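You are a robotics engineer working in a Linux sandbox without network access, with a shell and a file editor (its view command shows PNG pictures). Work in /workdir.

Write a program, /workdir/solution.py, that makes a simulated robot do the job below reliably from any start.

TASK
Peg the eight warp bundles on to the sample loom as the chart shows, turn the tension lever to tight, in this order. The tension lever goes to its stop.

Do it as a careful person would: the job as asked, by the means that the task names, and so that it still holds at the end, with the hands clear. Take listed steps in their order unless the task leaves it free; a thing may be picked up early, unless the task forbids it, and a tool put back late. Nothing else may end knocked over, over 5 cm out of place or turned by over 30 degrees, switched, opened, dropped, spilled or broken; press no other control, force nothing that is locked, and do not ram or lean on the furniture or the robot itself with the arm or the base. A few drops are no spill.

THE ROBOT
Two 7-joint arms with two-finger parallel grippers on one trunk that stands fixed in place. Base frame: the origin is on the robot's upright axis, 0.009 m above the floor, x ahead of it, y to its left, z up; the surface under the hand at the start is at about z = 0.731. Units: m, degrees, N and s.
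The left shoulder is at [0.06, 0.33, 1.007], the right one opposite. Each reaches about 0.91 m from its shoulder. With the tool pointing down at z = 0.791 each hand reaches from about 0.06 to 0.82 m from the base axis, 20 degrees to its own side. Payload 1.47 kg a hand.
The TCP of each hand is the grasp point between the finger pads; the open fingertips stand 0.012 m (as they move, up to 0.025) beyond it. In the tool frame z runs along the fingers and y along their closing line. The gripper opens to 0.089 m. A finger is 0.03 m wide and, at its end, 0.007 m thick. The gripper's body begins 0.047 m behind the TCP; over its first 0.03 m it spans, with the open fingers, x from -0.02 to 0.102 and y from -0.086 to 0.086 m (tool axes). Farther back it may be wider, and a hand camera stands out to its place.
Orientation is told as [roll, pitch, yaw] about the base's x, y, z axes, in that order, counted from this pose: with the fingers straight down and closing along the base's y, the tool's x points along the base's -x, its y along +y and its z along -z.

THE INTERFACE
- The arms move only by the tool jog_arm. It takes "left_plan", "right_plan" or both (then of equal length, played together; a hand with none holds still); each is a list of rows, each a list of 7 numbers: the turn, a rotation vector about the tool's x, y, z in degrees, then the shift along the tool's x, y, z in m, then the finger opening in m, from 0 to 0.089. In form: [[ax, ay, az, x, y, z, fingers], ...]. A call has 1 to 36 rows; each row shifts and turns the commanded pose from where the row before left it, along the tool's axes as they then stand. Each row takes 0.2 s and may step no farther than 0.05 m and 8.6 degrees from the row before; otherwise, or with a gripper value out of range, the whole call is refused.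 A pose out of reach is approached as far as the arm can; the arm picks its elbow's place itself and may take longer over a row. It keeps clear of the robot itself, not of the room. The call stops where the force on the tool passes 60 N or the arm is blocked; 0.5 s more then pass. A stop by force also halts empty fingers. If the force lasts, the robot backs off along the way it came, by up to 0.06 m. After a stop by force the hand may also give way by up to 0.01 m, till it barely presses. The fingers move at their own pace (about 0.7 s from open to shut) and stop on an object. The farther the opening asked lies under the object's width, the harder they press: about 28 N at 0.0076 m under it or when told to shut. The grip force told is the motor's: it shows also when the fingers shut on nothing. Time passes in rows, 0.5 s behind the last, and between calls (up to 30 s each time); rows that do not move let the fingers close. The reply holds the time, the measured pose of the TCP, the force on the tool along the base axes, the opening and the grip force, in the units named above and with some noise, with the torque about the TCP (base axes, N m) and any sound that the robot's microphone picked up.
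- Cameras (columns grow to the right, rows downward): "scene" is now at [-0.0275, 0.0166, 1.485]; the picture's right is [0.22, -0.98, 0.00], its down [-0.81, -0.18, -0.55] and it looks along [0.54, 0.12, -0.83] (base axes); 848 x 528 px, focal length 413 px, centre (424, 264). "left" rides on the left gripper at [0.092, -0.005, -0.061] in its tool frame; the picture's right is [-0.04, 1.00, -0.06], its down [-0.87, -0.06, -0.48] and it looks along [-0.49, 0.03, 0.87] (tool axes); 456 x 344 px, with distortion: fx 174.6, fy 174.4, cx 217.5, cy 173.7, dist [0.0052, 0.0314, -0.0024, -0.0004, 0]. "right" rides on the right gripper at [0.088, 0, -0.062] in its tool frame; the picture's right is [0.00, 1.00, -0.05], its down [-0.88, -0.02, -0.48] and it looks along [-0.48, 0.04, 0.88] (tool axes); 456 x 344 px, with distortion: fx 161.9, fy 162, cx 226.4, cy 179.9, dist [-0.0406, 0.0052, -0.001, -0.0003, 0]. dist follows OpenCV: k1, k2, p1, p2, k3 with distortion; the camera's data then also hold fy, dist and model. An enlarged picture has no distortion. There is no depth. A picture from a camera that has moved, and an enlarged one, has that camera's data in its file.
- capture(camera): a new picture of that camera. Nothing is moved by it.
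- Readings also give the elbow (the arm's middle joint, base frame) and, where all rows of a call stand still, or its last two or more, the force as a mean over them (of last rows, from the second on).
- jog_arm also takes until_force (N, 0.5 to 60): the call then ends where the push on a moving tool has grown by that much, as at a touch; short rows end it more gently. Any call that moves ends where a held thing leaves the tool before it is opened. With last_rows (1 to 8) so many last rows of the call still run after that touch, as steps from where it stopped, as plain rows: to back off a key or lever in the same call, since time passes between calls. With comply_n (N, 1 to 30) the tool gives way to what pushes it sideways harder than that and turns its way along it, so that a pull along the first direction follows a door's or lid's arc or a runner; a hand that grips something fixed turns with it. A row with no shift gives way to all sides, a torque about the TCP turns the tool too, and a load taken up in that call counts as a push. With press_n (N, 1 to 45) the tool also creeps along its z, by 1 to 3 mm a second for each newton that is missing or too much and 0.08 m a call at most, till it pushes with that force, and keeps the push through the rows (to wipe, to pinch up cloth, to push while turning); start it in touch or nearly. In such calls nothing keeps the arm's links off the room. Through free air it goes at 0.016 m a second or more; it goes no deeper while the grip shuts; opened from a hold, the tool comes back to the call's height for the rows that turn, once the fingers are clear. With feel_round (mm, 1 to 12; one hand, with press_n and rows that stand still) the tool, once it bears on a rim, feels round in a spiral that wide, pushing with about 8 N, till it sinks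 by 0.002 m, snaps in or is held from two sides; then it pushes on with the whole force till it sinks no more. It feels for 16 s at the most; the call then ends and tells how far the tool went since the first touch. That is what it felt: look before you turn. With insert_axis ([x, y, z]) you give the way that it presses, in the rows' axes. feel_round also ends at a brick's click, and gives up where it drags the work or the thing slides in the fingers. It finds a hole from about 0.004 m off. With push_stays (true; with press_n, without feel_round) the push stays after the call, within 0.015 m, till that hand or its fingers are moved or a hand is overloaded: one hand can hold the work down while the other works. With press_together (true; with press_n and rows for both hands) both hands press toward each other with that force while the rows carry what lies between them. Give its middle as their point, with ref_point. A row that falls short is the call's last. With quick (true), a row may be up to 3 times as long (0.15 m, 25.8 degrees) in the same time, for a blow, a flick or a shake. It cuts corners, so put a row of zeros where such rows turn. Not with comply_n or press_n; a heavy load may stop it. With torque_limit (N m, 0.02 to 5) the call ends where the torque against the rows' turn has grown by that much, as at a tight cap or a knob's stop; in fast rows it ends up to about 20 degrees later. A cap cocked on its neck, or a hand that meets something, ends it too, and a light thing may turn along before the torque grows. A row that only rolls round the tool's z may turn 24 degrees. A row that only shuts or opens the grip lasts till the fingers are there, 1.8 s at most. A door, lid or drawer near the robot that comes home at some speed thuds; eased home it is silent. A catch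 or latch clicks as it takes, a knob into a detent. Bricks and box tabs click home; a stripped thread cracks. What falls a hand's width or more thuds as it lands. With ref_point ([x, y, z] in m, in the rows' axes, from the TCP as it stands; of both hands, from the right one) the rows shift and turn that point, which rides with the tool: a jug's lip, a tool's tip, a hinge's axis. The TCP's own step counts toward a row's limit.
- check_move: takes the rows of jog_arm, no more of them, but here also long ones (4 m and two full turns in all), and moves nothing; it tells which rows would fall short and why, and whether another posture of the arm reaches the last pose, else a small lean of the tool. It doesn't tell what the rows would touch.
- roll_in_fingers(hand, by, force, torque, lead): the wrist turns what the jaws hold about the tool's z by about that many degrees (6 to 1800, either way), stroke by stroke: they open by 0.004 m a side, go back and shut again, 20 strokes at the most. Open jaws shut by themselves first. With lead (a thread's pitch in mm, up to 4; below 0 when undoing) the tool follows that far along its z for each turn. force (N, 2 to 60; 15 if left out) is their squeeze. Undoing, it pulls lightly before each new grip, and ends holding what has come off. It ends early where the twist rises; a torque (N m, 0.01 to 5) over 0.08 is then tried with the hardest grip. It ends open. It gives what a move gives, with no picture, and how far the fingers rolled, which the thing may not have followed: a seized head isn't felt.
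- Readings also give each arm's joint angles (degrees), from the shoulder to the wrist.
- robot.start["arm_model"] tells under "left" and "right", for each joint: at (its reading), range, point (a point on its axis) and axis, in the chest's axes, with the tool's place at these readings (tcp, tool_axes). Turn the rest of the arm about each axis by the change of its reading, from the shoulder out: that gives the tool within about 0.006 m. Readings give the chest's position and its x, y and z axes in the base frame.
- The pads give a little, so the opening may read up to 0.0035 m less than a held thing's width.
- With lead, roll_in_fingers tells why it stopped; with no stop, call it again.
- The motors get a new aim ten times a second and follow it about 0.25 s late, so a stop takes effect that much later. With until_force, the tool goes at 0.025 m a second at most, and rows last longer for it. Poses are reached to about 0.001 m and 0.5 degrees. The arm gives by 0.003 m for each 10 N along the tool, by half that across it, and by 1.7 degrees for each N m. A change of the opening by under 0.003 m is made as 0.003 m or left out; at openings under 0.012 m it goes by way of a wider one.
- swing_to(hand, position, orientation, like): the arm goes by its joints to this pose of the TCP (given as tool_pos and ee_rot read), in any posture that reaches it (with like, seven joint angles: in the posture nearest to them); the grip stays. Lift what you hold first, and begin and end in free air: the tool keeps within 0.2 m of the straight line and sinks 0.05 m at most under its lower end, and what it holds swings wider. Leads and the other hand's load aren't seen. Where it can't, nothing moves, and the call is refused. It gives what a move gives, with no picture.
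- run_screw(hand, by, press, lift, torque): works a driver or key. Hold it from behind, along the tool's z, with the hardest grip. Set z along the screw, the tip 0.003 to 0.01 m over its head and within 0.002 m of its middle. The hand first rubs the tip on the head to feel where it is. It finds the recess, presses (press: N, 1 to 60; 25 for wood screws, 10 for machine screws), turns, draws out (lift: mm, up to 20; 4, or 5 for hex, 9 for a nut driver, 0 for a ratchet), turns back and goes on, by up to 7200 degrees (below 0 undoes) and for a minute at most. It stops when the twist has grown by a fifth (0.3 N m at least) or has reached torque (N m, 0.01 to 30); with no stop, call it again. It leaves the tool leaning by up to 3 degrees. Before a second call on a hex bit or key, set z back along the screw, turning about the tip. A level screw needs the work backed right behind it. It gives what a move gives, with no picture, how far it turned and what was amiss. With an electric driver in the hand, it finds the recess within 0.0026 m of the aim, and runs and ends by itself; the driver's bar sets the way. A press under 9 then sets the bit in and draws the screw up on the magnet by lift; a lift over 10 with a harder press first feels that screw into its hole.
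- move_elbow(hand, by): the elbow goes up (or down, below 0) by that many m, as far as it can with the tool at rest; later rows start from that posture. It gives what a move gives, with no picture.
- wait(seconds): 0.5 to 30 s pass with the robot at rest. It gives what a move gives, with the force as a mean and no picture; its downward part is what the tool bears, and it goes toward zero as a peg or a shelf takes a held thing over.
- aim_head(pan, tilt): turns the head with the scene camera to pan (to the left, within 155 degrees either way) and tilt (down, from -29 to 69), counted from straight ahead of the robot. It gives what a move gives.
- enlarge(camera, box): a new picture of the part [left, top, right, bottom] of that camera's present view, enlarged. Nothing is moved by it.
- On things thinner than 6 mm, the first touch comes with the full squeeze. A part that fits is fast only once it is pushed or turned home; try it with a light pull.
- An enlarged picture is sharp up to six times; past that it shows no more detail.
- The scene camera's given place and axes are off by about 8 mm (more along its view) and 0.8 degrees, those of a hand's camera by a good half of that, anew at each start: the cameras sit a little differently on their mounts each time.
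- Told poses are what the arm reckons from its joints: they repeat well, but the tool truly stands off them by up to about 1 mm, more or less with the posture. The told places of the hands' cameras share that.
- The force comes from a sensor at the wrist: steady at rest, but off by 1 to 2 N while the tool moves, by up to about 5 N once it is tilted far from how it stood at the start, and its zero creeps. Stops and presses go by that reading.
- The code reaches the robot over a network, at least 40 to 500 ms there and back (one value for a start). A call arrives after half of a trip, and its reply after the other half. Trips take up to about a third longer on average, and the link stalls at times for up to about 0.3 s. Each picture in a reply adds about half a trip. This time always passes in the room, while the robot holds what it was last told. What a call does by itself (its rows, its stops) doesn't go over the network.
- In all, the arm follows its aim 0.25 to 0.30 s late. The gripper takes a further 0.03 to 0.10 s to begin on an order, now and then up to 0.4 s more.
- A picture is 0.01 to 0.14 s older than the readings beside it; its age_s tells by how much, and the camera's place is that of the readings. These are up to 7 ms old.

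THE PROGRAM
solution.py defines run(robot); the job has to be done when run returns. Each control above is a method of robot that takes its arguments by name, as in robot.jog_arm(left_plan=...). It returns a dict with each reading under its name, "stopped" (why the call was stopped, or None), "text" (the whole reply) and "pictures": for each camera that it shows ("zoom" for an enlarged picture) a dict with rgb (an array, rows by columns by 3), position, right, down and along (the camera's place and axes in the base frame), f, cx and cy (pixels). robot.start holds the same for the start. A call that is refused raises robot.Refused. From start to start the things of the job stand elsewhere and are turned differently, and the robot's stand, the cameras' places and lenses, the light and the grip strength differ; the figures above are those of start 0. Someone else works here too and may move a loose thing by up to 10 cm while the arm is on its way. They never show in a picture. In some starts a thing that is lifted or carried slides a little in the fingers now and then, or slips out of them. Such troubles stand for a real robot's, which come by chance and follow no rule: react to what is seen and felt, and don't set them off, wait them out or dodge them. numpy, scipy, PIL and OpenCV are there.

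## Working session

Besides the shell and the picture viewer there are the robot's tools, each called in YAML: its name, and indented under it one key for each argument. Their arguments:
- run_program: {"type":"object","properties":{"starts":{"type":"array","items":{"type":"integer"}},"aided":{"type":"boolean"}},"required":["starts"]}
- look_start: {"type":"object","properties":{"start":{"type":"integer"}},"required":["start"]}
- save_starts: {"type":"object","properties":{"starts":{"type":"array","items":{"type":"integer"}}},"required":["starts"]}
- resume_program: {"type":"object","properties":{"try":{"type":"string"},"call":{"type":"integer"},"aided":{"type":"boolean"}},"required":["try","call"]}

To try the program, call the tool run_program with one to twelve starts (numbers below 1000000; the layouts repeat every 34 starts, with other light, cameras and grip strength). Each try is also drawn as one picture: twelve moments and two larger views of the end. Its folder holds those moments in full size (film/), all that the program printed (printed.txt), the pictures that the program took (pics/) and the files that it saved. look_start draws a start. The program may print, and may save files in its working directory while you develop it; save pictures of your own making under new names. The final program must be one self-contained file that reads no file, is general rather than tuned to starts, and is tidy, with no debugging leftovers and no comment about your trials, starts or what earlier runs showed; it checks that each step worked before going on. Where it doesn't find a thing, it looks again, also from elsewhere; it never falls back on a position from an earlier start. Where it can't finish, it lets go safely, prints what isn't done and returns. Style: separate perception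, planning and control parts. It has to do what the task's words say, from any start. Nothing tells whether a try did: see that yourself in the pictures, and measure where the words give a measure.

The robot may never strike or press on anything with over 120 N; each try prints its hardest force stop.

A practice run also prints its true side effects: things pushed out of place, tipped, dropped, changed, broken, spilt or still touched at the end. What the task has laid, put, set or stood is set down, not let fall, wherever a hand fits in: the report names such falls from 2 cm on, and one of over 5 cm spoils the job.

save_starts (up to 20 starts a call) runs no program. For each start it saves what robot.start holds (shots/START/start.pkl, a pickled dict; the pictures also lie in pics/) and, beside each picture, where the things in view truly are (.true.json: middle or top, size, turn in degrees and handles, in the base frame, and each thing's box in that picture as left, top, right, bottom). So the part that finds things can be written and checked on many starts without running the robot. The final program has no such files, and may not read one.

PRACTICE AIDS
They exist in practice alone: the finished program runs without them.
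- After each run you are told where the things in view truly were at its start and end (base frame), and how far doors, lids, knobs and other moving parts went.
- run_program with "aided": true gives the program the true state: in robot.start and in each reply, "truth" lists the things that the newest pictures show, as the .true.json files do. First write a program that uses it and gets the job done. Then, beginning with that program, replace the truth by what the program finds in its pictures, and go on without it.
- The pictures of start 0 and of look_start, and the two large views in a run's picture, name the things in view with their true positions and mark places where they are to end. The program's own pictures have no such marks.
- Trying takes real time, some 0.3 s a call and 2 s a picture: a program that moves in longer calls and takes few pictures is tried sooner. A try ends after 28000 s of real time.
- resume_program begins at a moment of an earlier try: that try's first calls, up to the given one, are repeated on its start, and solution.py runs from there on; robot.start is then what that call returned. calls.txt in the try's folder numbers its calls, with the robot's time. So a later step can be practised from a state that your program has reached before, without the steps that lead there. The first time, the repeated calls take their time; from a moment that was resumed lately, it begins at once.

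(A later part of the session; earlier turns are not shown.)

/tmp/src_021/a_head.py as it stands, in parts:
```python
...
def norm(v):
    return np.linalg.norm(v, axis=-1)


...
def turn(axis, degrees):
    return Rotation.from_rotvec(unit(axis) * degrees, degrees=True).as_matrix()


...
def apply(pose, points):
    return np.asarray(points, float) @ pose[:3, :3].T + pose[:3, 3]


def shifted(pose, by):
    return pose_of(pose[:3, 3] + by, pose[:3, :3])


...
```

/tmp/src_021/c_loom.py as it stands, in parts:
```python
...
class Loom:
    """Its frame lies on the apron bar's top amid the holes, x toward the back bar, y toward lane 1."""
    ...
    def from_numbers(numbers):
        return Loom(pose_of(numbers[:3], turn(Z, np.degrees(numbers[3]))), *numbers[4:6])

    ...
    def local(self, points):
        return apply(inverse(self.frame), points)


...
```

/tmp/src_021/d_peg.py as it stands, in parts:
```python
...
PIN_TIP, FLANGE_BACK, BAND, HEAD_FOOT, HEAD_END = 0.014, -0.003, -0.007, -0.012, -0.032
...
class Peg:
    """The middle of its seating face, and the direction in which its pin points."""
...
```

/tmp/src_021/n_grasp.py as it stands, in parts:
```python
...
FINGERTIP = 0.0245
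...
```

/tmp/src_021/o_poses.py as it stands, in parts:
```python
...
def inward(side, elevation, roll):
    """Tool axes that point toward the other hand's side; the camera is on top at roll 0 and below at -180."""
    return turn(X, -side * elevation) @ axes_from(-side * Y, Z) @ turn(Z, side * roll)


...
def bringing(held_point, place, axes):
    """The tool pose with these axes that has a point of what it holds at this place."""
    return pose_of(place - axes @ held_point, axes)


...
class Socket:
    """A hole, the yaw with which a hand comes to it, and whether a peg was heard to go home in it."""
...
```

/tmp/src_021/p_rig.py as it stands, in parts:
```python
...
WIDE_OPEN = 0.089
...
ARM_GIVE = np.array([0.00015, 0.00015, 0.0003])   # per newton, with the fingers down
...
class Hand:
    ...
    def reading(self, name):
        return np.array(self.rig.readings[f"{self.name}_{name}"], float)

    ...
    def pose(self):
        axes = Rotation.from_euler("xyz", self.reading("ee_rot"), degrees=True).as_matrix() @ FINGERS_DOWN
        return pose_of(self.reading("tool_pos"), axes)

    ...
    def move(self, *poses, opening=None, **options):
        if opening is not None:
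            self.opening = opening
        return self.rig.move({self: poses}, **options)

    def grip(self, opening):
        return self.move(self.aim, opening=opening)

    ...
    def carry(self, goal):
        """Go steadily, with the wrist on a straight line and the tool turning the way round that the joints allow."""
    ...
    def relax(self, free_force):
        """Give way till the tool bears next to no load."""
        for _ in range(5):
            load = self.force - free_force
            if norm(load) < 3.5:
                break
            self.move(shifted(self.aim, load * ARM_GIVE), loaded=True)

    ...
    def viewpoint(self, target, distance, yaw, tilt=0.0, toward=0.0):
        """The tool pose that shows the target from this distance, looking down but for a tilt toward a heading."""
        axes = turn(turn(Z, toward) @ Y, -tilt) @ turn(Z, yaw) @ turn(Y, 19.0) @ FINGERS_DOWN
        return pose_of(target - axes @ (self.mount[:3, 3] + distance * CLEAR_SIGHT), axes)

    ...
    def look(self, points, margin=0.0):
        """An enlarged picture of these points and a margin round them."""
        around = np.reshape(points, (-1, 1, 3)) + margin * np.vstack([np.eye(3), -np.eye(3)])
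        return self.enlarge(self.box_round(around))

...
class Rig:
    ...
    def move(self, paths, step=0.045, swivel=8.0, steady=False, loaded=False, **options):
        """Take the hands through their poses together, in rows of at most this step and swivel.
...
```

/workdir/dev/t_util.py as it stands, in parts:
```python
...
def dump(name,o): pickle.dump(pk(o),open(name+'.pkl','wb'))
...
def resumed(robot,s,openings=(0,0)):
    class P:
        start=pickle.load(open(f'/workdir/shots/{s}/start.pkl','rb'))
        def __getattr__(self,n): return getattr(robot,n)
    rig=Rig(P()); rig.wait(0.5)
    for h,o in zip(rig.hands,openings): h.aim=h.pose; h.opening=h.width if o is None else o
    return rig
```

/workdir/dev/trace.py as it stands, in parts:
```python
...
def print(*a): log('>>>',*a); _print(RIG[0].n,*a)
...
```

```bash
cd /workdir && cat dev/t_util.py dev/lg.sh build.sh; ls dev runs | head -150
```

```text
np.set_printoptions(precision=4, suppress=True, linewidth=200)
import pickle, time
def pk(o):
    if isinstance(o,View): return dict(view=1,rgb=np.clip(o.rgb,0,255).astype(np.uint8),pose=o.pose,f=o.f,centre=o.centre)
    if isinstance(o,(list,tuple)): return [pk(x) for x in o]
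    if isinstance(o,dict): return {k:pk(x) for k,x in o.items()}
    return o
def dump(name,o): pickle.dump(pk(o),open(name+'.pkl','wb'))
def wheel(s,elev,roll):
    e=np.radians(elev)
    return axes_from([0,-s*np.cos(e),np.sin(e)],[0,s*np.sin(e),np.cos(e)])@turn(Z,s*roll)
def calib0(rig):
    rig.left.correction=pose_of([0,0.0044,0.0041],Rotation.from_rotvec([-0.2,-0.12,-0.05],degrees=True).as_matrix())
    rig.right.correction=pose_of([-0.0057,0.002,-0.0061],Rotation.from_rotvec([-0.05,0.24,0.19],degrees=True).as_matrix())
    return Loom.from_numbers(np.array([0.4236,0.1719,0.8053,0.007,0.03,0.2297]))
def st(h,tag=''): print(tag,h.name,h.rig.readings['t'],h.pose[:3,3],'w',h.width,'F',h.reading('force'),'q',h.joints.round().astype(int),h.rig.readings['stopped'] or '',[l for l in h.rig.readings['text'].split('\n') if 'sound' in l or 'hear' in l])
def hang_guesses(p): return [Peg(p,Z)]+[Peg(p,turn(Z,a)@turn(X,14)@Z) for a in range(0,360,45)]
HELD=Peg(np.array([-0.0105,0,0.039]),turn(Y,-20)@Z)
def inhand(p): return [p.at(HEAD_MIDDLE)[1]/0.001,p.axis[1]/0.03]
def catch(h,P,out):
    s=h.side; rig=h.rig
    for k in range(8):
        vs=[h.look(P,0.05) for _ in range(3)]
        fs=[seek_peg(v,hang_guesses(P),0.035) for v in vs]
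        sw=max(a[0].gap(b[0]) for a in fs for b in fs); print('swing',round(sw*1000,1),[round(f[1],2) for f in fs],fs[0][0])
        if sw<0.006: break
        rig.wait(8)
    peg=fs[-1][0]; out.append((vs[-1],peg.seat,peg.axis))
    def grasp(peg):
        elev=np.clip(heading([-s*peg.axis[1],peg.axis[2]])-20,58,80); ax=wheel(s,elev,-180)
        return pose_of(peg.at(HEAD_MIDDLE)-ax@HELD.at(HEAD_MIDDLE),ax)
    g=grasp(peg); pre=g@pose_of(-0.04*Z)
    h.move(pre,opening=0.06); st(h,'pre')
    v=h.look(peg.ends,0.02); p2,sc=seek_peg(v,[peg],0.015); print('below',p2,sc); out.append((v,p2.seat,p2.axis))
    p3,sc=fit_peg([v,vs[-1]],p2); print('both',p3,sc)
    h.move(grasp(p3)); h.grip(0); st(h,'caught')
    return inspect(h,out)
def inspect(h,out):
    T=h.pose; v=h.look(HELD.moved(T).ends,0.015)
    p,sc=seek_peg(v.seen_from(inverse(T)@v.pose),[Peg(HELD.at(HEAD_MIDDLE)-HEAD_MIDDLE*a,a) for a in [turn(Y,t)@HELD.axis for t in (0,-12,12)]],0.012,inhand)
    print('held',h.name,p,round(sc,2)); q=p.moved(T); out.append((v,q.seat,q.axis)); return p
def resumed(robot,s,openings=(0,0)):
    class P:
        start=pickle.load(open(f'/workdir/shots/{s}/start.pkl','rb'))
        def __getattr__(self,n): return getattr(robot,n)
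    rig=Rig(P()); rig.wait(0.5)
    for h,o in zip(rig.hands,openings): h.aim=h.pose; h.opening=h.width if o is None else o
    return rig
#!/bin/bash
# compact log
f=$1/log.txt; [ -f $f ] || f=$1/printed.txt
sed -e 's/the force on the tool changed by as much as was asked; the commanded pose now lies on the row.s line, as far along as the tool got/FORCE/; s/; the commanded pose is now the measured one//; s/jog_arm //; s/array//g; s/np.float64//g; s/stopped in //; s/  */ /g' $f
cd /workdir; cat src/[a-z]_*.py "$@" > solution.py; python3 -B -c "import solution"
dev:
base.py
cam.py
e_chart.py
e_cords.py
e_grasp.py
e_mosaic.py
e_own.py
e_pegs.py
e_table.py
ed.py
k_station.py
kin1.py
lg.sh
lib.py
mont.py
pinches.py
pv.py
sh.py
sh_out.py
t_catch.py
t_hang.py
t_ins.py
t_insp.py
t_lever.py
t_survey.py
t_survey2.py
t_swing.py
t_util.py
trace.py

runs:
002_start1
003_start0
004_start0
005_start0
006_start0
007_start0
007_start1
008_start0
008_start1
008_start10
008_start11
008_start2
008_start3
008_start4
008_start5
008_start6
008_start7
008_start8
008_start9
009_start10
009_start4
009_start6
009_start7
009_start8
010_start0
011_start0
012_start0
013_start0
014_start0
015_start0
016_start0
017_start0
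017_start1
017_start10
017_start11
017_start2
017_start3
017_start4
017_start5
017_start6
017_start7
017_start8
017_start9
018_start0
018_start2
018_start3
019_start0
019_start1
019_start10
019_start11
019_start2
019_start3
019_start4
019_start5
019_start6
019_start7
019_start8
019_start9
021_start0
021_start1
021_start10
021_start11
021_start12
021_start13
021_start14
021_start15
021_start3
021_start4
021_start5
021_start7
```

```bash
cd /workdir && cat src/f_table.py; cat dev/trace.py
```

```text
# ======================================================================================
# Perception: the bundles on the table (all in the loom's frame)
# ======================================================================================

TABLE = -0.075
LYING = TABLE + 0.011
CELL = 0.001
PLAN = lattice(np.arange(-0.14, 0.42, CELL), np.arange(-0.70, 0.70, CELL), [LYING])[:, :, 0]
LOOM_AREA = (np.abs(PLAN[..., 1]) < 0.155) & (np.abs(PLAN[..., 0] - 0.10) < 0.175)
CORD_LENGTH, CORD_RADIUS, CORD_STEP = 0.236, 0.0025, 0.004


@dataclass
class Bundle:
    """One bundle: its pegs that are seen, points along its cord, which of these show, and the lanes that lie across it."""
    lane: int
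    pegs: list
    cord: np.ndarray
    shows: np.ndarray
    under: set


def cells(points):
    """The indices into PLAN of these points."""
    index = np.round((np.asarray(points) - PLAN[0, 0])[..., :2] / CELL).astype(int)
    return tuple(np.moveaxis(np.clip(index, 0, np.array(PLAN.shape[:2]) - 1), -1, 0))


def footprint(points):
    """The cells of PLAN within the hull of these points."""
    hull = cv2.convexHull(np.column_stack(cells(points)[::-1]).astype(np.int32))
    return cv2.fillConvexPoly(np.zeros(PLAN.shape[:2], np.uint8), hull, 1) > 0


def grown(mask, by):
    return cv2.dilate(mask.astype(np.uint8), disc(by / CELL)) > 0


def lying(peg):
    return [(peg.at(HEAD_FOOT)[2] - LYING) / 0.005, peg.axis[2] / 0.15]


def peg_colours(view, peg):
    """The colours of the peg's head, band and pin, on the side that faces the eye."""
    frame = peg.facing(view.eye)
    angles = np.radians(np.linspace(-40, 40, 9))
    spokes = np.column_stack([np.cos(angles), np.sin(angles), 0 * angles])
    parts = ((PEG_RADIUS, HEAD_FOOT - 0.008, HEAD_FOOT - 0.002), (BAND_RADIUS, BAND - 0.0007, BAND + 0.0007),
             (PIN_RADIUS, 0.006, PIN_TIP - 0.003))
    return [np.median(view.colours(apply(frame, radius * spokes[:, None] + np.outer(np.linspace(first, last, 5), Z))),
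                      (0, 1)) + 1.0 for radius, first, last in parts]


def peg_stencil(direction):
    """Weights that answer to a bright peg, pointing this way, on a darker ground."""
    ticks = np.arange(-34, 35) * CELL
    along, across = np.moveaxis(lattice(ticks, ticks) @ turn(Z, direction)[:2, :2], -1, 0)
    along, across = along + HEAD_FOOT, np.abs(across)
    stencil = np.zeros(along.shape, np.float32)
    for first, last, radius, beyond in ((HEAD_END, HEAD_FOOT, PEG_RADIUS, along < 0.0),
                                        (0.002, PIN_TIP, PIN_RADIUS, along > 0.003)):
        outside = np.maximum(np.maximum(first - along, along - last), across - radius)
        body, halo = (outside < -0.001) & (outside > -0.005), (outside > 0.001) & (outside < 0.004) & beyond
        halo &= (across > radius) | (np.abs(along - BAND) > 0.01)
        stencil += body / body.sum() - halo / halo.sum()
    return stencil


def find_pegs(view, area, level=LYING, least=0.55):
    """The pegs that lie in this area of PLAN."""
    window = ndimage.find_objects(grown(area, 0.02).astype(int))[0]
    points = PLAN[window] + (level - LYING) * Z
    rgb = view.colours(points) + 8.0
    tone = np.log(np.minimum(rgb[..., 0], 1.25 * rgb[..., 1]))
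    directions = np.arange(0, 360, 12)
    answers = []
    for direction in directions:
        stencil = peg_stencil(direction)
        mean, square = (cv2.filter2D(image, -1, np.abs(stencil) / 4) for image in (tone, tone ** 2))
        answers.append(cv2.filter2D(tone, -1, stencil / 4) / np.sqrt(np.maximum(square - mean ** 2, 0.0) + 0.1 ** 2))
    pegs = []
    for i, j in peaks(np.max(answers, 0) * (view.shows(points) & area[window]), 9, least)[:40]:
        if any(norm(points[i, j] - peg.at(HEAD_FOOT)) < 0.011 for peg in pegs):
            continue
        axis = turn(Z, directions[np.argmax([answer[i, j] for answer in answers])]) @ X
        found, share = fit_peg([view], Peg(points[i, j] - HEAD_FOOT * axis, axis), lying)
        if share > 0.53 and all(norm(found.at(HEAD_FOOT) - peg.at(HEAD_FOOT)) > 0.011 for peg in pegs):
            pegs.append(found)
    return pegs


def white_balance(view, pegs):
    """The gains that give the heads of these pegs the colour of their wood."""
    return 170.0 * PEG_WOOD / np.median([peg_colours(view, peg)[0] for peg in pegs], 0)


def peg_cells(view, peg):
    """The cells of PLAN that the peg hides from the eye."""
    across = peg.facing(view.eye)[:3, 1]
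    parts = (((HEAD_END, 0.0), PEG_RADIUS), ((0.0, PIN_TIP), PIN_RADIUS))
    corners = [np.vstack([peg.at(ends) + side * radius * across for side in (-1, 1)]) for ends, radius in parts]
    return np.any([footprint(view.on_level(view.project(four), LYING)) for four in corners], 0)


def cord_evidence(view, colour, points, directions):
    """How much it looks (0 to 1) as if a cord of this colour ran through each of these points in its direction."""
    across = np.cross(Z, directions)[:, None] * CORD_RADIUS * np.array([-1.8, 1.8, -0.4, 0.0, 0.4])[:, None]
    rgb = view.colours(points[:, None] + across) + 4.0
    likeness = np.exp(-(norm(tint(rgb[:, 2:]) - tint(colour)) / 0.17) ** 2).mean(1)
    contrast = np.sqrt(rgb[:, 2:].mean(1, keepdims=True)) - np.sqrt(rgb[:, :2])
    return likeness * np.clip(norm(contrast) / 1.8 * np.where(contrast.max(-1) > 0.0, 1.0, 0.25), 0.0, 1.0).mean(1)


def trace_cord(view, colour, ends, hidden):
    """The score and points of the likeliest smooth line of a cord's length from the first end, and to a second if given."""
    bends = np.radians([0, -6, 6, -14, 14, -24, 24, -36, 36])
    angles = np.radians(np.arange(0.0, 360.0, 10.0))
    lines, scores, finished = np.tile(ends[0], (len(angles), 1, 1)), np.zeros(len(angles)), []
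    for to_go in np.arange(1.02 * CORD_LENGTH, 0.0, -CORD_STEP):
        parents, bend = np.divmod(np.arange(len(angles) * len(bends)), len(bends))
        is_new = norm(lines[:, :-1] - lines[:, -1:]).min(1, initial=1.0) > CORD_RADIUS
        angles = angles[parents] + bends[bend]
        directions = np.column_stack([np.cos(angles), np.sin(angles), 0 * angles])
        points = lines[parents, -1] + CORD_STEP * directions
        evidence, is_hidden = cord_evidence(view, colour, points, directions), hidden[cells(points)]
        evidence[is_hidden] = np.clip(evidence[is_hidden], 0.25, 0.5)
        scores = scores[parents] + is_new[parents] * evidence - 0.45 - 0.9 * bends[bend] ** 2
        short = norm(points - ends[-1]) * (len(ends) > 1)
        order = np.argsort(np.maximum(short - to_go, 0.0) / 0.001 - scores)
        places = np.column_stack([points[:, :2] / 0.004, angles % (2 * np.pi) / 0.45]).round() @ [1e6, 1e2, 1.0]
        kept = order[np.sort(np.unique(places[order], return_index=True)[1])[:1200]]
        lines, angles, scores = np.hstack([lines[parents[kept]], points[kept, None]]), angles[kept], scores[kept]
        if to_go < 0.04:
            finals = scores - short[kept] / 0.001 - 30.0 * to_go
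            finished.append((finals.max(), lines[finals.argmax()]))
    return max(finished, key=lambda line: line[0])


def lies_across(view, top, bottom, bottom_pegs):
    """Whether the cord of one bundle is seen to pass over the cord or a peg of another."""
    def fine(cord):
        return ndimage.zoom(cord, (8, 1), order=1, mode="nearest")[16:-16]

    points = fine(top.cord)
    colours = np.array([np.median(view.colours(bundle.cord[None])[0], 0) for bundle in (bottom, top)])
    crossings, count = ndimage.label(cKDTree(fine(bottom.cord)).query(points)[0] < 0.001)
    lanes, gaps = nearest_lane(view.colours(points[None])[0], colours)
    return (np.sum(top.shows & bottom_pegs[cells(top.cord)]) > 2
            or np.any(ndimage.mean(lanes * (gaps < 0.2), crossings, np.arange(count) + 1) > 0.5))


def find_bundles(view, pegs, palette):
    """Sort the pegs by their bands' colours and follow their cords, as they seem to lie on the level of PLAN."""
    lanes, gaps = nearest_lane(np.reshape([peg_colours(view, peg)[1] for peg in pegs], (-1, 3)), palette)
    pairs = {int(lane): [pegs[k] for k in np.argsort(gaps) if lanes[k] == lane][:2] for lane in lanes}
    bodies = {lane: np.any([peg_cells(view, peg) for peg in pair], 0) for lane, pair in pairs.items()}
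    hidden, bundles = np.any([~view.shows(PLAN), *bodies.values()], 0), []
    for lane, pair in pairs.items():
        ends = view.on_level(view.project([peg.at(BAND) for peg in pair]), LYING)
        _, cord = max((trace_cord(view, palette[lane], way, hidden) for way in itertools.permutations(ends)),
                      key=lambda line: line[0])
        shows = cord_evidence(view, palette[lane], cord, unit(np.gradient(cord, axis=0))) > 0.45
        bundles.append(Bundle(lane, pair, cord, shows, set()))
    for top, bottom in itertools.permutations(bundles, 2):
        if lies_across(view, top, bottom, bodies[bottom.lane]):
            bottom.under.add(top.lane)
    return bundles


def rectangle(outline):
    """The frame, with x along its length, and the half sides of the rectangle that fits most of this outline."""
    points = PLAN[outline[:, 0, 1], outline[:, 0, 0]]

    def frame(numbers):
        return pose_of([*numbers[:2], TABLE], turn(Z, np.degrees(numbers[2])))

    def misses(numbers):
        return np.max(np.abs(apply(inverse(frame(numbers)), points)[:, :2]) - numbers[3:], 1)

    length = np.linalg.eigh(np.cov(points.T))[1][:, -1]
    fit = optimize.least_squares(misses, [*points.mean(0)[:2], np.radians(heading(length)), 0.14, 0.10],
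                                 loss="cauchy", f_scale=0.003)
    return frame(fit.x), fit.x[3:]


def find_furniture(view, pegs):
    """The boards in view, and the cells covered by the pale things that stand behind them."""
    rgb = blur(view.colours(PLAN), 1.5)
    taken = np.any([LOOM_AREA] + [peg_cells(view, peg) for peg in pegs], 0)
    usable = view.shows(PLAN) & ~grown(taken, 0.003) & (PLAN[..., 0] > -0.09)
    warmth, brightness = np.log((rgb[..., 0] + 8.0) / (rgb[..., 2] + 8.0)), rgb.min(-1)
    is_table = usable & (warmth < np.percentile(warmth[usable], 40))

    def solid(mask, radius):
        mask = (mask & usable).astype(np.uint8)
        for operation, size in ((cv2.MORPH_OPEN, 0.005), (cv2.MORPH_CLOSE, 0.009), (cv2.MORPH_OPEN, radius)):
            mask = cv2.morphologyEx(mask, operation, disc(size / CELL))
        return mask

    pale = solid((brightness > 1.45 * np.median(brightness[is_table])) & (PLAN[..., 0] > 0.2), 0.008)
    warm = solid(warmth > np.median(warmth[is_table]) + 0.3, 0.012)
    outlines = cv2.findContours(warm, cv2.RETR_EXTERNAL, cv2.CHAIN_APPROX_NONE)[0]
    boards = [rectangle(outline) for outline in outlines if 0.04 < cv2.contourArea(outline) * CELL ** 2 < 0.08]
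    return boards, pale > 0




# ---- development tracing ----
import pickle, time, functools, traceback
np.set_printoptions(precision=4, suppress=True, linewidth=200)
RIG=[None]; OUT=[]
_print=print; TROUBLES=[]
def log(*a):
    with open('log.txt','a') as f: _print(f"[{getattr(RIG[0],'n',0)} t={RIG[0].readings['t']:.0f}]",*a,file=f)
def print(*a): log('>>>',*a); _print(RIG[0].n,*a)
def pk(o):
    if isinstance(o,View): return dict(view=1,rgb=np.clip(o.rgb,0,255).astype(np.uint8),pose=o.pose,f=o.f,centre=o.centre)
    if isinstance(o,(list,tuple)): return [pk(x) for x in o]
    if isinstance(o,dict): return {k:pk(x) for k,x in o.items()}
    return o
def keep(tag,o): pickle.dump(pk(o),open(f"d_{RIG[0].n:04d}_{tag}.pkl",'wb'))
def hook(owner,name,after=None,before=None):
    g=globals(); f=g[name] if owner is None else getattr(owner,name)
    def w(*a,**k):
        if before: before(*a,**k)
        r=f(*a,**k)
        if after: after(r,*a,**k)
        return r
    g.__setitem__(name,w) if owner is None else setattr(owner,name,w)
import sys
def who(n=3):
    f=sys._getframe(n)
    while f.f_code.co_name in ('w','move','grip','carry','<lambda>','<genexpr>','move_over','swing'): f=f.f_back
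    return f.f_code.co_name
def _call(r,rig,control,**k):
    RIG[0]=rig; rig.n=getattr(rig,'n',0)+1
    h=[l for l in r['text'].split('\n') if l.startswith('heard')]
    if r.get('stopped') or h: log('  !',who(),control,r.get('stopped'),h,[(x.width,x.force) for x in rig.hands])
hook(Rig,'call',_call)
def _at(hand,reply,loaded=False):
    if not loaded and not reply['stopped'] and not hand.is_at(hand.aim): log('  ! astray',who(),hand.name,hand.pose[:3,3]-hand.aim[:3,3],rotvec(hand.aim[:3,:3].T@hand.pose[:3,:3]),hand.joints,reply['text'][:200].replace('\n','|'))
hook(Hand,'arrived',before=_at)
def _seek(r,view,guesses,*a):
    log('  seek',who(),round(r[1],2),r[0].seat,r[0].axis.round(2),'gap',round(r[0].gap(guesses[0])*1000,1)); keep('peg_'+who(),[view,r[0].seat,r[0].axis,r[1]])
hook(None,'seek_peg',_seek)
def _fb(r,view,pegs,pal): log('survey',{b.lane:(len(b.pegs),int(b.shows.sum()),b.under or '') for b in r}); keep('survey',[view,[(p.seat,p.axis) for p in pegs],pal,np.ones(3)])
hook(None,'find_bundles',_fb)
def _kind(g): return 'CORD' if not g.peg else 'END' if g.opening>0.04 else 'head'
hook(Table,'choose',lambda r,t:log('CHOOSE lane',r[1].lane,_kind(r[0]),round(r[0].cost,2),r[0].pose[:3,3],r[0].pose[:3,2].round(2)))
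def _la(r,t,h,g): log('  again',_kind(r),round(r.cost,2),r.pose[:3,3],r.pose[:3,2].round(2))
hook(Table,'look_again',_la)
hook(Hand,'feel_toward',lambda r,h,goal,step,f,most:log('  felt',r,((h.pose[:3,3]-goal[:3,3])*1000).round(1),h.force-f))
hook(Hand,'let_go',before=lambda h,o:who() in ('pinch','lift','catch') and (log('  LET GO',who(),h.width,h.force),keep('view_fail',h.enlarge([0,0,456,344]))))
hook(Table,'pinch',lambda r,t,h,*a:log('pinched',h.width,h.held and h.held.at(HEAD_MIDDLE),h.force))
hook(Table,'hangs_alone',lambda r,t,h,b:r or log('HOOKED'))
hook(Table,'look_out',lambda r,t,h,*a:h.has_peg and (log('  hook check',len(r[1])),keep('view_hook',r[0])))
hook(Table,'lay_down',lambda r,t,h:log('laid down',t.loom.local(h.pose[:3,3])))
hook(Station,'catch',lambda r,s,h:log('catch',h.name,h.width,'length',round(s.length,3),h.joints.round()))
hook(Station,'let_hang',lambda r,s,h:log('let_hang',h.name,h.width))
hook(Station,'inspect',lambda r,s:log('inspect',r,[h.held and (round(angle_between(h.held.axis,HELD.axis)),((h.held.at(HEAD_MIDDLE)-HELD.at(HEAD_MIDDLE))*1000).round(1)) for h in s.rig.hands]))
hook(None,'share_out',lambda r,hands,loom,lane:log('LANE',lane,[(h.name,loom.local(s.hole)[0].round(2),round(s.yaw-loom.yaw)) for h,s in r.items()]))
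hook(None,'enter',lambda r,h,s,f:log('enter',h.name,r,((apply(h.pose,h.held.at(PIN_TIP))-s.hole)*1000).round(1),h.force-f))
hook(None,'is_seated',lambda r,v,h:log('seated' if r else 'NOT SEATED'))
hook(None,'press_home',lambda r,h,s:log('PRESS',h.name,r))
hook(None,'refit_held',lambda r,v,h:log('refit','FAILED' if r is h else ((r.seat-h.seat)*1000).round(1)))
def _look(r,h,*a):
    w=who()
    if w in ('bring_over','sits'): keep('view_'+w,[r,h.pose,h.held and [h.held.seat,h.held.axis],a[0]])
hook(Hand,'look',_look)
def _ch(r,v,g):
    if who()=='bring_over': log('hole',None if r is None else ((r-g)*1000).round(1))
hook(None,'centre_hole',_ch)
hook(Hand,'relax',before=lambda h,f:who()=='push_down' and log('  push',h.name,(h.force-f).round(),'z',round(h.pose[2,3]*1000,1),'clicks',h.rig.clicks))
hook(None,'lever_angle',lambda r,v:(log('lever',r),keep('lever',v)))
hook(None,'pull_lever',lambda r,*a:log('stop at',r))
hook(None,'measure_loom',lambda r,rig,l:(log('loom',r.numbers()),keep('loom',[r.numbers(),[h.correction for h in rig.hands]])))
```

```bash
cd /workdir && for s in 1 3 5; do echo == $s; bash dev/lg.sh runs/021_start$s | grep -n -B14 -A3 "PRESS" | cut -c1-220 | head -60; done; grep -c PRESS runs/021*/log.txt
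```

```text
== 1
91-[281 t=523] refit [-1.2 0.5 -0.9]
92-[281 t=523] hole [-0.2 0. 0. ]
93-[282 t=523] refit [-0.2 0.6 -0.3]
94-[282 t=523] hole [0.1 0.5 0. ]
95-[287 t=531] push left [-4. 1. 8.] z 856.8 clicks 4
96-[288 t=532] enter left True [-0.1 0.3 -4.2] [1.2 0.2 1.5]
97-[292 t=535] push right [-1. -1. 6.] z 855.8 clicks 4
98-[293 t=536] enter right True [ 0.5 0.5 -4.6] [0.2 0.3 3. ]
99-[300 t=543] ! push_down None ['heard: snap'] [(0.0156, ([-1.8, -0.1, 10. ])), (0.016, ([0.1, 1.3, 3.8]))]
100-[300 t=543] push left [-2. 0. 10.] z 846.2 clicks 5
101-[316 t=558] push right [-3. -1. 20.] z 841.5 clicks 5
102-[324 t=565] seated
103-[348 t=590] ! push_down row 1 (right hand): the force on the tool passed its limit at 89 N (the readings are from after the stop) ['heard: snap'] [(0.0296, ([-0.1, -0.3, 0.2])), (0.0, ([0.3, 0.5, 0.2]))]
104-[348 t=590] push right [0. 0. 0.] z 863.1 clicks 6
105:[350 t=592] PRESS right True
106-[360 t=605] survey {2: (2, 54, '')}
107-[360 t=605] CHOOSE lane 2 head 1.2 [-0.0439 0.222 -0.0471] [-0.12 -0.12 -0.98]
108-[363 t=621] seek look_again 0.76 [-0.0365 0.2477 -0.0675] [ 0.3 0.95 -0.02] gap 5.4
== 3
123-[403 t=705] refit [-1. -0.4 -0.4]
124-[403 t=705] hole [ 1.3 -0.5 0. ]
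125-[404 t=705] refit [-0.3 0.7 0.2]
126-[404 t=705] hole [0.3 1.2 0. ]
127-[410 t=712] push left [-1. 1. 4.] z 867.4 clicks 6
128-[411 t=713] enter left True [ 0.1 -0. -7.9] [-0.3 0.3 2.7]
129-[415 t=717] push right [-1. -1. 6.] z 870.9 clicks 6
130-[417 t=719] enter right True [ 0.2 -0.1 -4.7] [1.4 2.1 0.4]
131-[423 t=724] ! push_down None ['heard: snap'] [(0.0157, ([-1.4, -0.2, 9.2])), (0.0157, ([1.5, 1.2, 0.6]))]
132-[423 t=724] push left [-2. 1. 10.] z 861.6 clicks 7
133-[441 t=741] push right [-2. -1. 19.] z 857.0 clicks 7
134-[449 t=749] seated
135-[476 t=776] ! push_down row 1 (right hand): the force on the tool passed its limit at 76 N (the readings are from after the stop) ['heard: snap'] [(0.0294, ([ 0.4, -0.6, -0.7])), (0.0, ([-0.8, -2.5, 3.2]))]
136-[476 t=776] push right [-1. -2. 2.] z 877.8 clicks 8
137:[478 t=778] PRESS right True
138-[488 t=793] survey {7: (2, 58, ''), 4: (2, 56, ''), 2: (2, 54, '')}
139-[488 t=793] CHOOSE lane 2 head 0.12 [ 0.0422 0.3314 -0.0433] [ 0. 0. -1.]
140-[491 t=811] seek look_again 0.89 [ 0.0692 0.3404 -0.0609] [ 0.95 0.3 -0.01] gap 2.3
== 5
89-[301 t=562] refit [-1.7 0.5 -0.7]
90-[301 t=562] hole [-0.7 -0.3 0. ]
91-[302 t=562] refit [-0.2 0.7 -0.2]
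92-[302 t=562] hole [0.4 0.6 0. ]
93-[308 t=570] push left [-2. 1. 8.] z 857.1 clicks 4
94-[310 t=572] enter left True [ 0.6 0.1 -5.8] [ 0.5 -0.4 3. ]
95-[313 t=575] push right [-0. -0. 6.] z 859.2 clicks 4
96-[314 t=576] enter right True [ 0.5 0.4 -4. ] [1.5 0.8 2.7]
97-[323 t=585] ! push_down None ['heard: snap'] [(0.0156, ([-2.4, 2. , 15. ])), (0.016, ([1.6, 0.2, 3.5]))]
98-[323 t=585] push left [-3. 2. 16.] z 849.3 clicks 5
99-[341 t=603] push right [-3. -1. 24.] z 843.2 clicks 5
100-[349 t=611] seated
101-[368 t=632] push right [ -9. -14. 53.] z 867.9 clicks 5
102-[369 t=633] ! relax None ['heard: snap'] [(0.0296, ([ 0.6, 0. , -0.2])), (0.0, ([2.6, 1.1, 8.1]))]
103:[373 t=638] PRESS right True
104-[383 t=652] survey {3: (2, 59, '')}
105-[383 t=652] CHOOSE lane 0 head 0.12 [ 0.0486 0.2846 -0.0433] [ 0. 0. -1.]
106-[387 t=671] seek look_again 0.88 [ 0.0655 0.2657 -0.0603] [ 0.66 -0.75 0.01] gap 1.8
--
192-[648 t=1132] refit [-0.8 0.1 -0.3]
193-[648 t=1132] hole [-0.4 -0.4 0. ]
194-[649 t=1132] refit [-0.8 0.8 -0.7]
195-[649 t=1132] hole [0.8 0.4 0. ]
196-[655 t=1140] push left [-3. 2. 7.] z 858.9 clicks 10
197-[657 t=1142] enter left True [ 0.3 -0.2 -5.9] [ 2.6 -0.2 1.6]
198-[661 t=1146] push right [-1. -1. 6.] z 860.4 clicks 10
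199-[663 t=1148] enter right True [ 0.3 0.6 -3.9] [1.6 1.5 2.1]
200-[673 t=1158] ! push_down None ['heard: snap'] [(0.0156, ([-1.6, 0.1, 16. ])), (0.016, ([1.8, 0.6, 3. ]))]
201-[673 t=1158] push left [-2. 1. 16.] z 849.7 clicks 11
202-[693 t=1178] push right [ 0. 1. 17.] z 841.9 clicks 11
203-[701 t=1186] seated
204-[722 t=1209] ! push_down row 1 (right hand): the force on the tool passed its limit at 60 N (the readings are from after the stop) ['heard: snap'] [(0.0296, ([ 0. , -0.8, 0.4])), (0.0, ([-1.9, -3.5, 4.2]))]
205-[722 t=1209] push right [-2. -3. 4.] z 864.5 clicks 12
206:[725 t=1212] PRESS right True
207-[735 t=1226] survey {4: (2, 53, '')}
208-[735 t=1226] CHOOSE lane 4 head 0.15 [-0.072 0.3677 -0.0493] [ 0. 0. -1.]
209-[738 t=1240] seek look_again 0.83 [-0.046 0.3772 -0.0675] [ 0.95 0.31 -0.03] gap 1.2
runs/021_start0/log.txt:0
runs/021_start1/log.txt:1
runs/021_start10/log.txt:0
runs/021_start11/log.txt:0
runs/021_start12/log.txt:0
runs/021_start13/log.txt:0
runs/021_start14/log.txt:0
runs/021_start15/log.txt:0
runs/021_start3/log.txt:1
runs/021_start4/log.txt:0
runs/021_start5/log.txt:2
runs/021_start7/log.txt:0
```

```bash
cd /workdir && sed -n 315,345p runs/021_start1/calls.txt | cut -c1-200
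```

```text
315 556.6 s jog_arm
316 557.6 s jog_arm
317 558.5 s jog_arm
318 559.4 s jog_arm
319 560.4 s jog_arm
320 561.3 s jog_arm
321 562.2 s jog_arm
322 563.8 s jog_arm
323 565.3 s jog_arm
324 565.5 s enlarge
325 566.9 s jog_arm
326 568.8 s jog_arm
327 569.7 s jog_arm
328 570.6 s jog_arm
329 571.6 s jog_arm
330 572.5 s jog_arm
331 573.4 s jog_arm
332 574.3 s jog_arm
333 575.3 s jog_arm
334 576.2 s jog_arm
335 577.1 s jog_arm
336 578.0 s jog_arm
337 579.1 s jog_arm
338 580.0 s jog_arm
339 580.9 s jog_arm
340 581.8 s jog_arm
341 582.8 s jog_arm
342 583.7 s jog_arm
343 584.6 s jog_arm
344 585.5 s jog_arm
345 586.5 s jog_arm
```

```bash
cd /workdir && sed -n 1,40p src/d_peg.py && grep -n "def \|^class " src/c_loom.py && cat dev/lib.py dev/ed.py
```

```text
# ======================================================================================
# Perception: one peg
# ======================================================================================

# Along a peg's axis, counted from the face of its flange that seats on a bar.
PIN_TIP, FLANGE_BACK, BAND, HEAD_FOOT, HEAD_END = 0.014, -0.003, -0.007, -0.012, -0.032
PIN_RADIUS, BAND_RADIUS, PEG_RADIUS = 0.004, 0.0073, 0.008
HEAD_MIDDLE = (HEAD_FOOT + HEAD_END) / 2

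# Place along the axis, radius, and whether the ring shows as a sharp edge.
PEG_RINGS = np.array([
    (HEAD_END, 0.006, 0), (HEAD_END + 0.0006, 0.0074, 0), (HEAD_END + 0.002, PEG_RADIUS, 0),
    (HEAD_FOOT, PEG_RADIUS, 1), (BAND - 0.0019, 0.004, 0), (BAND - 0.0018, BAND_RADIUS, 1),
    (BAND + 0.0018, BAND_RADIUS, 1), (BAND + 0.0019, 0.004, 0), (FLANGE_BACK - 0.0001, 0.004, 0),
    (FLANGE_BACK, PEG_RADIUS, 1), (0.0, PEG_RADIUS, 1), (0.0001, PIN_RADIUS, 0),
    (PIN_TIP - 0.002, PIN_RADIUS, 0), (PIN_TIP, 0.0027, 1)])

# How far from a peg's edges those of a picture are looked for, round by round.
ROUGH_REACHES, FINE_REACHES = (0.003, 0.003, 0.002, 0.0015), (0.0011, 0.0011, 0.0008, 0.0006)


@dataclass
class Peg:
    """The middle of its seating face, and the direction in which its pin points."""
    seat: np.ndarray
    axis: np.ndarray

    def at(self, along):
        return self.seat + np.multiply.outer(along, self.axis)

    def moved(self, pose):
        return Peg(apply(pose, self.seat), pose[:3, :3] @ self.axis)

    @property
    def ends(self):
        return self.at([HEAD_END, PIN_TIP])

    def facing(self, eye):
        """Its frame, with z along the pin and x toward the eye."""
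        return pose_of(self.seat, axes_from(self.axis, eye - self.seat))
13:class Loom:
20:    def from_numbers(numbers):
23:    def numbers(self):
27:    def yaw(self):
31:    def holes(self):
36:    def point(self, x, y, z):
39:    def local(self, points):
43:def centre_hole(view, guess):
67:def hole_spots(view, middle, reach):
77:def find_loom(view, middle):
100:def sight_holes(view, loom):
115:def adjust(loom, sightings):
121:    def corrections(numbers):
125:    def misses(numbers):
import glob, pickle, sys, os, time, json
for _f in sorted(glob.glob('/workdir/src/[a-z]_*.py')): exec(compile(open(_f).read(), _f, 'exec'))
from PIL import Image
np.set_printoptions(precision=4, suppress=True, linewidth=200)
def unpk(o):
    if isinstance(o,dict) and o.get('view')==1: return View(o['rgb'].astype(np.float32),o['pose'],o['f'],o['centre'])
    if isinstance(o,list): return [unpk(x) for x in o]
    if isinstance(o,dict): return {k:unpk(x) for k,x in o.items()}
    return o
def loadpk(p): return unpk(pickle.load(open(p,'rb')))
def u8(a):
    a=np.clip(a,0,255).astype(np.uint8)
    return np.ascontiguousarray(np.repeat(a[...,None],3,2) if a.ndim==2 else a)
def show(ims,cols=None,path='/tmp/m.png',maxw=1800,labels=None):
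    ims=[u8(i) for i in ims]; cols=cols or len(ims)
    h=max(i.shape[0] for i in ims); w=max(i.shape[1] for i in ims)
    W=np.zeros((h*((len(ims)+cols-1)//cols),w*cols,3),np.uint8)
    for k,i in enumerate(ims):
        if labels: cv2.putText(i,str(labels[k]),(2,14),0,0.5,(255,255,0),1)
        W[(k//cols)*h:(k//cols)*h+i.shape[0],(k%cols)*w:(k%cols)*w+i.shape[1]]=i
    im=Image.fromarray(W)
    if im.width>maxw: im=im.resize((maxw,int(im.height*maxw/im.width)),Image.LANCZOS)
    im.save(path)
def pic(path):
    d=json.load(open(path[:-4]+'.json')); d['rgb']=np.array(Image.open(path).convert('RGB')); return view_of(d)
def survey(s):
    """Survey of dev start s with corrected camera poses."""
    new=s in (4,6,7,8,10); d=loadpk(f'/workdir/runs/{"009" if new else "008"}_start{s}/survey.pkl')
    def fix(o,c):
        if isinstance(o,View): o.pose=o.pose@c
        elif isinstance(o,list): [fix(x,c) for x in o]
    for k,v in d.items():
        if isinstance(k,tuple) and k[1] in ('left','right') and not new: fix(v,d['corr'][k[1]])
    for h in d['sight']: fix(d['sight'][h],d['corr'][h])
    d['loom']=Loom.from_numbers(d['loom']); return d
def plane(v,frame,ax,const,r0,r1,res=0.0005,grid=0.02):
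    """Rectify on a plane of the frame; ax=(vertical axis, horizontal axis)."""
    a=np.arange(r0[1],r0[0],-res); b=np.arange(r1[0],r1[1],res); P=np.full((len(a),len(b),3),const,float)
    P[...,ax[0]]=a[:,None]; P[...,ax[1]]=b[None,:]; W=apply(frame,P); im=u8(v.colours(W)*v.shows(W)[...,None])
    for g in np.arange(-1,1,grid):
        i=int(round((r0[1]-g)/res)); j=int(round((g-r1[0])/res))
        if 0<=i<len(a): im[i,::4]=(0,255,255); cv2.putText(im,str(round(g*1000)),(0,i),0,0.35,(255,255,0),1)
        if 0<=j<len(b): im[::4,j]=(0,255,255); cv2.putText(im,str(round(g*1000)),(j,10),0,0.35,(255,255,0),1)
    return im
def drawpeg(v,pegs,size=450,margin=0.012,inner=True):
    pegs=pegs if isinstance(pegs,list) else [pegs]
    px=v.project(pegs[0].ends); c=px.mean(0); r=(0.026+margin)*v.f/((pegs[0].seat-v.eye)@v.pose[:3,2]); k=size/(2*r)
    M=np.array([[k,0,size/2-k*c[0]],[0,k,size/2-k*c[1]]]); im=u8(cv2.warpAffine(v.rgb,M,(size,size),flags=cv2.INTER_CUBIC))
    for p,col in zip(pegs,[(0,255,0),(255,0,0),(0,128,255)]*9):
        for q in v.project(peg_edges(p,v.eye,inner)[0])@M[:,:2].T+M[:,2]: cv2.circle(im,tuple(int(x) for x in np.clip(np.round(q*4),-9999,9999)),4,col,-1,cv2.LINE_AA,2)
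    return im
def survey2(s):
    d=loadpk(f'/workdir/runs/017_start{s}/survey.pkl'); d['loom']=Loom.from_numbers(d['loom']); return d
DEV=[0,1,2,3,5,6,7,8,9,10,11]
class F:
    def __init__(s,n):
        import glob; s.p=glob.glob(f'/workdir/src/{n}_*.py')[0] if len(n)==1 else n; s.t=open(s.p).read()
    def rep(s,a,b):
        assert s.t.count(a)==1,(s.t.count(a),a); s.t=s.t.replace(a,b); return s.w()
    def span(s,a,b,new):
        i=s.t.index(a); j=s.t.index(b,i+1) if b else len(s.t); s.t=s.t[:i]+new+s.t[j:]; return s.w()
    def w(s): open(s.p,'w').write(s.t); return s
```

```bash
cd /workdir && cat > dev/t_press.py <<'EOF'
import glob
def run(robot):
    rig=resumed(robot,S,(0.03,0.03))
    nums,corr=pickle.load(open(glob.glob(f'/workdir/runs/021_start{S}/d_*_loom.pkl')[0],'rb'))
    loom=Loom.from_numbers(nums)
    for h,c in zip(rig.hands,corr): h.correction=c
    h=rig.right; o=rig.left
    holes=loom.holes.reshape(-1,3); hole=holes[norm((holes-h.pose[:3,3])[:,:2]).argmin()]
    print('hole',hole,loom.local(hole),'tool',h.pose[:3,3])
    socket=Socket(hole,loom.yaw)
    out=[h.look(Peg(hole,-Z).ends,0.015)]
    # the other hand watches from the side
    o.move(shifted(o.aim,0.12*(Z+Y)))
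    o.grip(WIDE_OPEN)
    o.carry(o.viewpoint(hole+0.02*Z,0.26,loom.yaw-90,62,loom.yaw-90))
    out.append(o.look(Peg(hole,-Z).ends,0.02))
    def tips_at(height):
        axes = turn(Z, socket.yaw) @ inward(h.side, -80.0, 0.0)
        return bringing(FINGERTIP * Z, socket.hole + (height - HEAD_END) * Z, axes)
    h.move(tips_at(0.04), opening=0.0, step=0.015)
    f0=h.force
    h.move(tips_at(0.006), step=0.005, until_force=6.0)
    for k in range(30):
        load=h.force-f0
        print(k,'tip',((apply(h.pose,FINGERTIP*Z)-hole+HEAD_END*Z)*1000).round(1),'aim',round((h.aim[2,3]-h.pose[2,3])*1000,1),'F',load.round(1),'T',h.reading('torque'),'w',h.width,rig.readings['stopped'] or '',rig.clicks)
        if k%4==3: out.append(o.look(Peg(hole,-Z).ends,0.02))
        if rig.clicks or load[2]>48: break
        h.move(shifted(h.aim,np.clip(0.5*ARM_GIVE*(X+Y)*load,-0.0005,0.0005)-0.002*Z),loaded=True)
    h.relax(f0); h.move(tips_at(0.04), step=0.02)
    out.append(o.look(Peg(hole,-Z).ends,0.02))
    dump('out',out)
EOF
echo "S=1" > /tmp/S.py; sh build.sh dev/t_util.py /tmp/S.py dev/t_press.py
```

```text
(no output)
```

resume_program:
  try: "021_start1"
  call: 324

```text
start 1: the program ran to its end; ended at 604 s after 37 calls; force stops 0; side effects: none; picture: runs/022_start1/film.png
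truly, at the start (base frame, m): warp bundle middle [0.478, 0.448, 0.739]; warp peg middle [0.416, 0.471, 0.744], turned 61.0 degrees; warp peg middle [0.531, 0.511, 0.744], turned 11.0 degrees; warp bundle middle [0.629, -0.241, 0.748]; warp peg middle [0.574, -0.257, 0.744], turned -157.0 degrees; warp peg middle [0.734, -0.235, 0.738], turned -59.0 degrees; warp bundle middle [0.448, 0.362, 0.734]; warp peg middle [0.333, 0.373, 0.738], turned 169.0 degrees; warp peg middle [0.565, 0.354, 0.738], turned -42.0 degrees; warp bundle middle [0.592, -0.24, 0.741]; warp peg middle [0.608, -0.331, 0.738], turned -60.0 degrees; warp peg middle [0.607, -0.22, 0.744], turned -20.0 degrees; warp bundle middle [0.539, 0.388, 0.737]; warp peg middle [0.421, 0.41, 0.744], turned 129.0 degrees; warp peg middle [0.655, 0.354, 0.738], turned -151.0 degrees; warp bundle middle [0.545, -0.161, 0.743]
truly, at the end (base frame, m): warp bundle middle [0.502, 0.258, 0.801]; warp peg middle [0.388, 0.245, 0.816], turned -39.0 degrees; warp peg middle [0.617, 0.271, 0.815], turned 111.0 degrees; warp bundle middle [0.629, -0.241, 0.748]; warp peg middle [0.574, -0.257, 0.744], turned -157.0 degrees; warp peg middle [0.734, -0.235, 0.738], turned -59.0 degrees; warp bundle middle [0.448, 0.358, 0.734]; warp peg middle [0.333, 0.373, 0.738], turned 169.0 degrees; warp peg middle [0.563, 0.344, 0.738], turned -62.0 degrees; warp bundle middle [0.592, -0.24, 0.741]; warp peg middle [0.608, -0.331, 0.738], turned -60.0 degrees; warp peg middle [0.607, -0.22, 0.744], turned -20.0 degrees; warp bundle middle [0.515, 0.138, 0.801]; warp peg middle [0.631, 0.152, 0.816], turned 83.0 degrees; warp peg middle [0.402, 0.126, 0.815], turned -142.0 degrees; warp bundle middle [0.545, -0.161, 0.743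]
hole [0.4022 0.1254 0.8063] [ 0.    -0.015  0.   ] tool [0.4015 0.1235 0.9001]
0 tip [ 0.4 -0.6  6.1] aim 0.0 F [-0.3  0.5 -0.1] T [-0.09 -0.05  0.  ] w 0.0  0
1 tip [ 0.3 -0.5  4.8] aim -0.7 F [-0.1  0.5  1.7] T [-0.07 -0.04  0.01] w 0.0  0
2 tip [ 0.4 -0.5  4.7] aim -2.6 F [-1.2 -1.2  5.7] T [-0.1   0.    0.01] w 0.0  0
3 tip [ 0.7 -0.6  4.7] aim -4.6 F [-1.5 -2.4  8.7] T [-0.12  0.03  0.03] w 0.0  0
4 tip [ 1.  -0.5  4.7] aim -6.5 F [-1.  -3.1 11.5] T [-0.12  0.    0.03] w 0.0  0
5 tip [ 1.4 -0.5  4.5] aim -8.3 F [-1.8 -4.5 14.6] T [-0.13  0.05  0.03] w 0.0  0
6 tip [ 1.5 -0.5  4.4] aim -10.2 F [-2.  -4.3 17.3] T [-0.12  0.05  0.03] w 0.0  0
7 tip [ 2.  -0.4  4.3] aim -12.1 F [-2.4 -5.4 20.1] T [-0.15  0.07  0.04] w 0.0  0
8 tip [ 2.3 -0.1  4.5] aim -14.3 F [-2.1 -4.8 21.3] T [-0.13  0.08  0.04] w 0.0  0
9 tip [ 2.4 -0.1  4.4] aim -16.2 F [-2.  -4.5 23.6] T [-0.11  0.08  0.04] w 0.0  0
10 tip [ 2.5 -0.1  4.4] aim -18.2 F [-3.4 -6.1 27.1] T [-0.16  0.11  0.03] w 0.0  0
11 tip [ 2.4 -0.2  4.3] aim -20.1 F [-3.2 -5.9 29.2] T [-0.13  0.11  0.04] w 0.0  0
12 tip [ 2.4 -0.2  4.3] aim -22.1 F [-4.5 -7.4 32.7] T [-0.16  0.13  0.04] w 0.0  0
13 tip [ 2.5 -0.1  4.3] aim -24.1 F [-4.2 -7.2 35. ] T [-0.15  0.13  0.06] w 0.0  0
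14 tip [ 2.5 -0.1  4.2] aim -26.0 F [-5.5 -8.7 38.3] T [-0.17  0.14  0.06] w 0.0  0
15 tip [ 2.5 -0.1  4.2] aim -28.0 F [-5.2 -8.4 40.6] T [-0.16  0.15  0.07] w 0.0  0
16 tip [ 2.5 -0.1  4.1] aim -29.9 F [-6.5 -9.9 43.9] T [-0.2   0.17  0.07] w 0.0  0
17 tip [ 2.4 -0.1  4.1] aim -31.9 F [ -6.6 -10.1  46.6] T [-0.17  0.17  0.07] w 0.0  0
18 tip [ 2.6 -0.2  4. ] aim -33.7 F [-6.5 -9.5 48.8] T [-0.15  0.18  0.09] w 0.0  0
```

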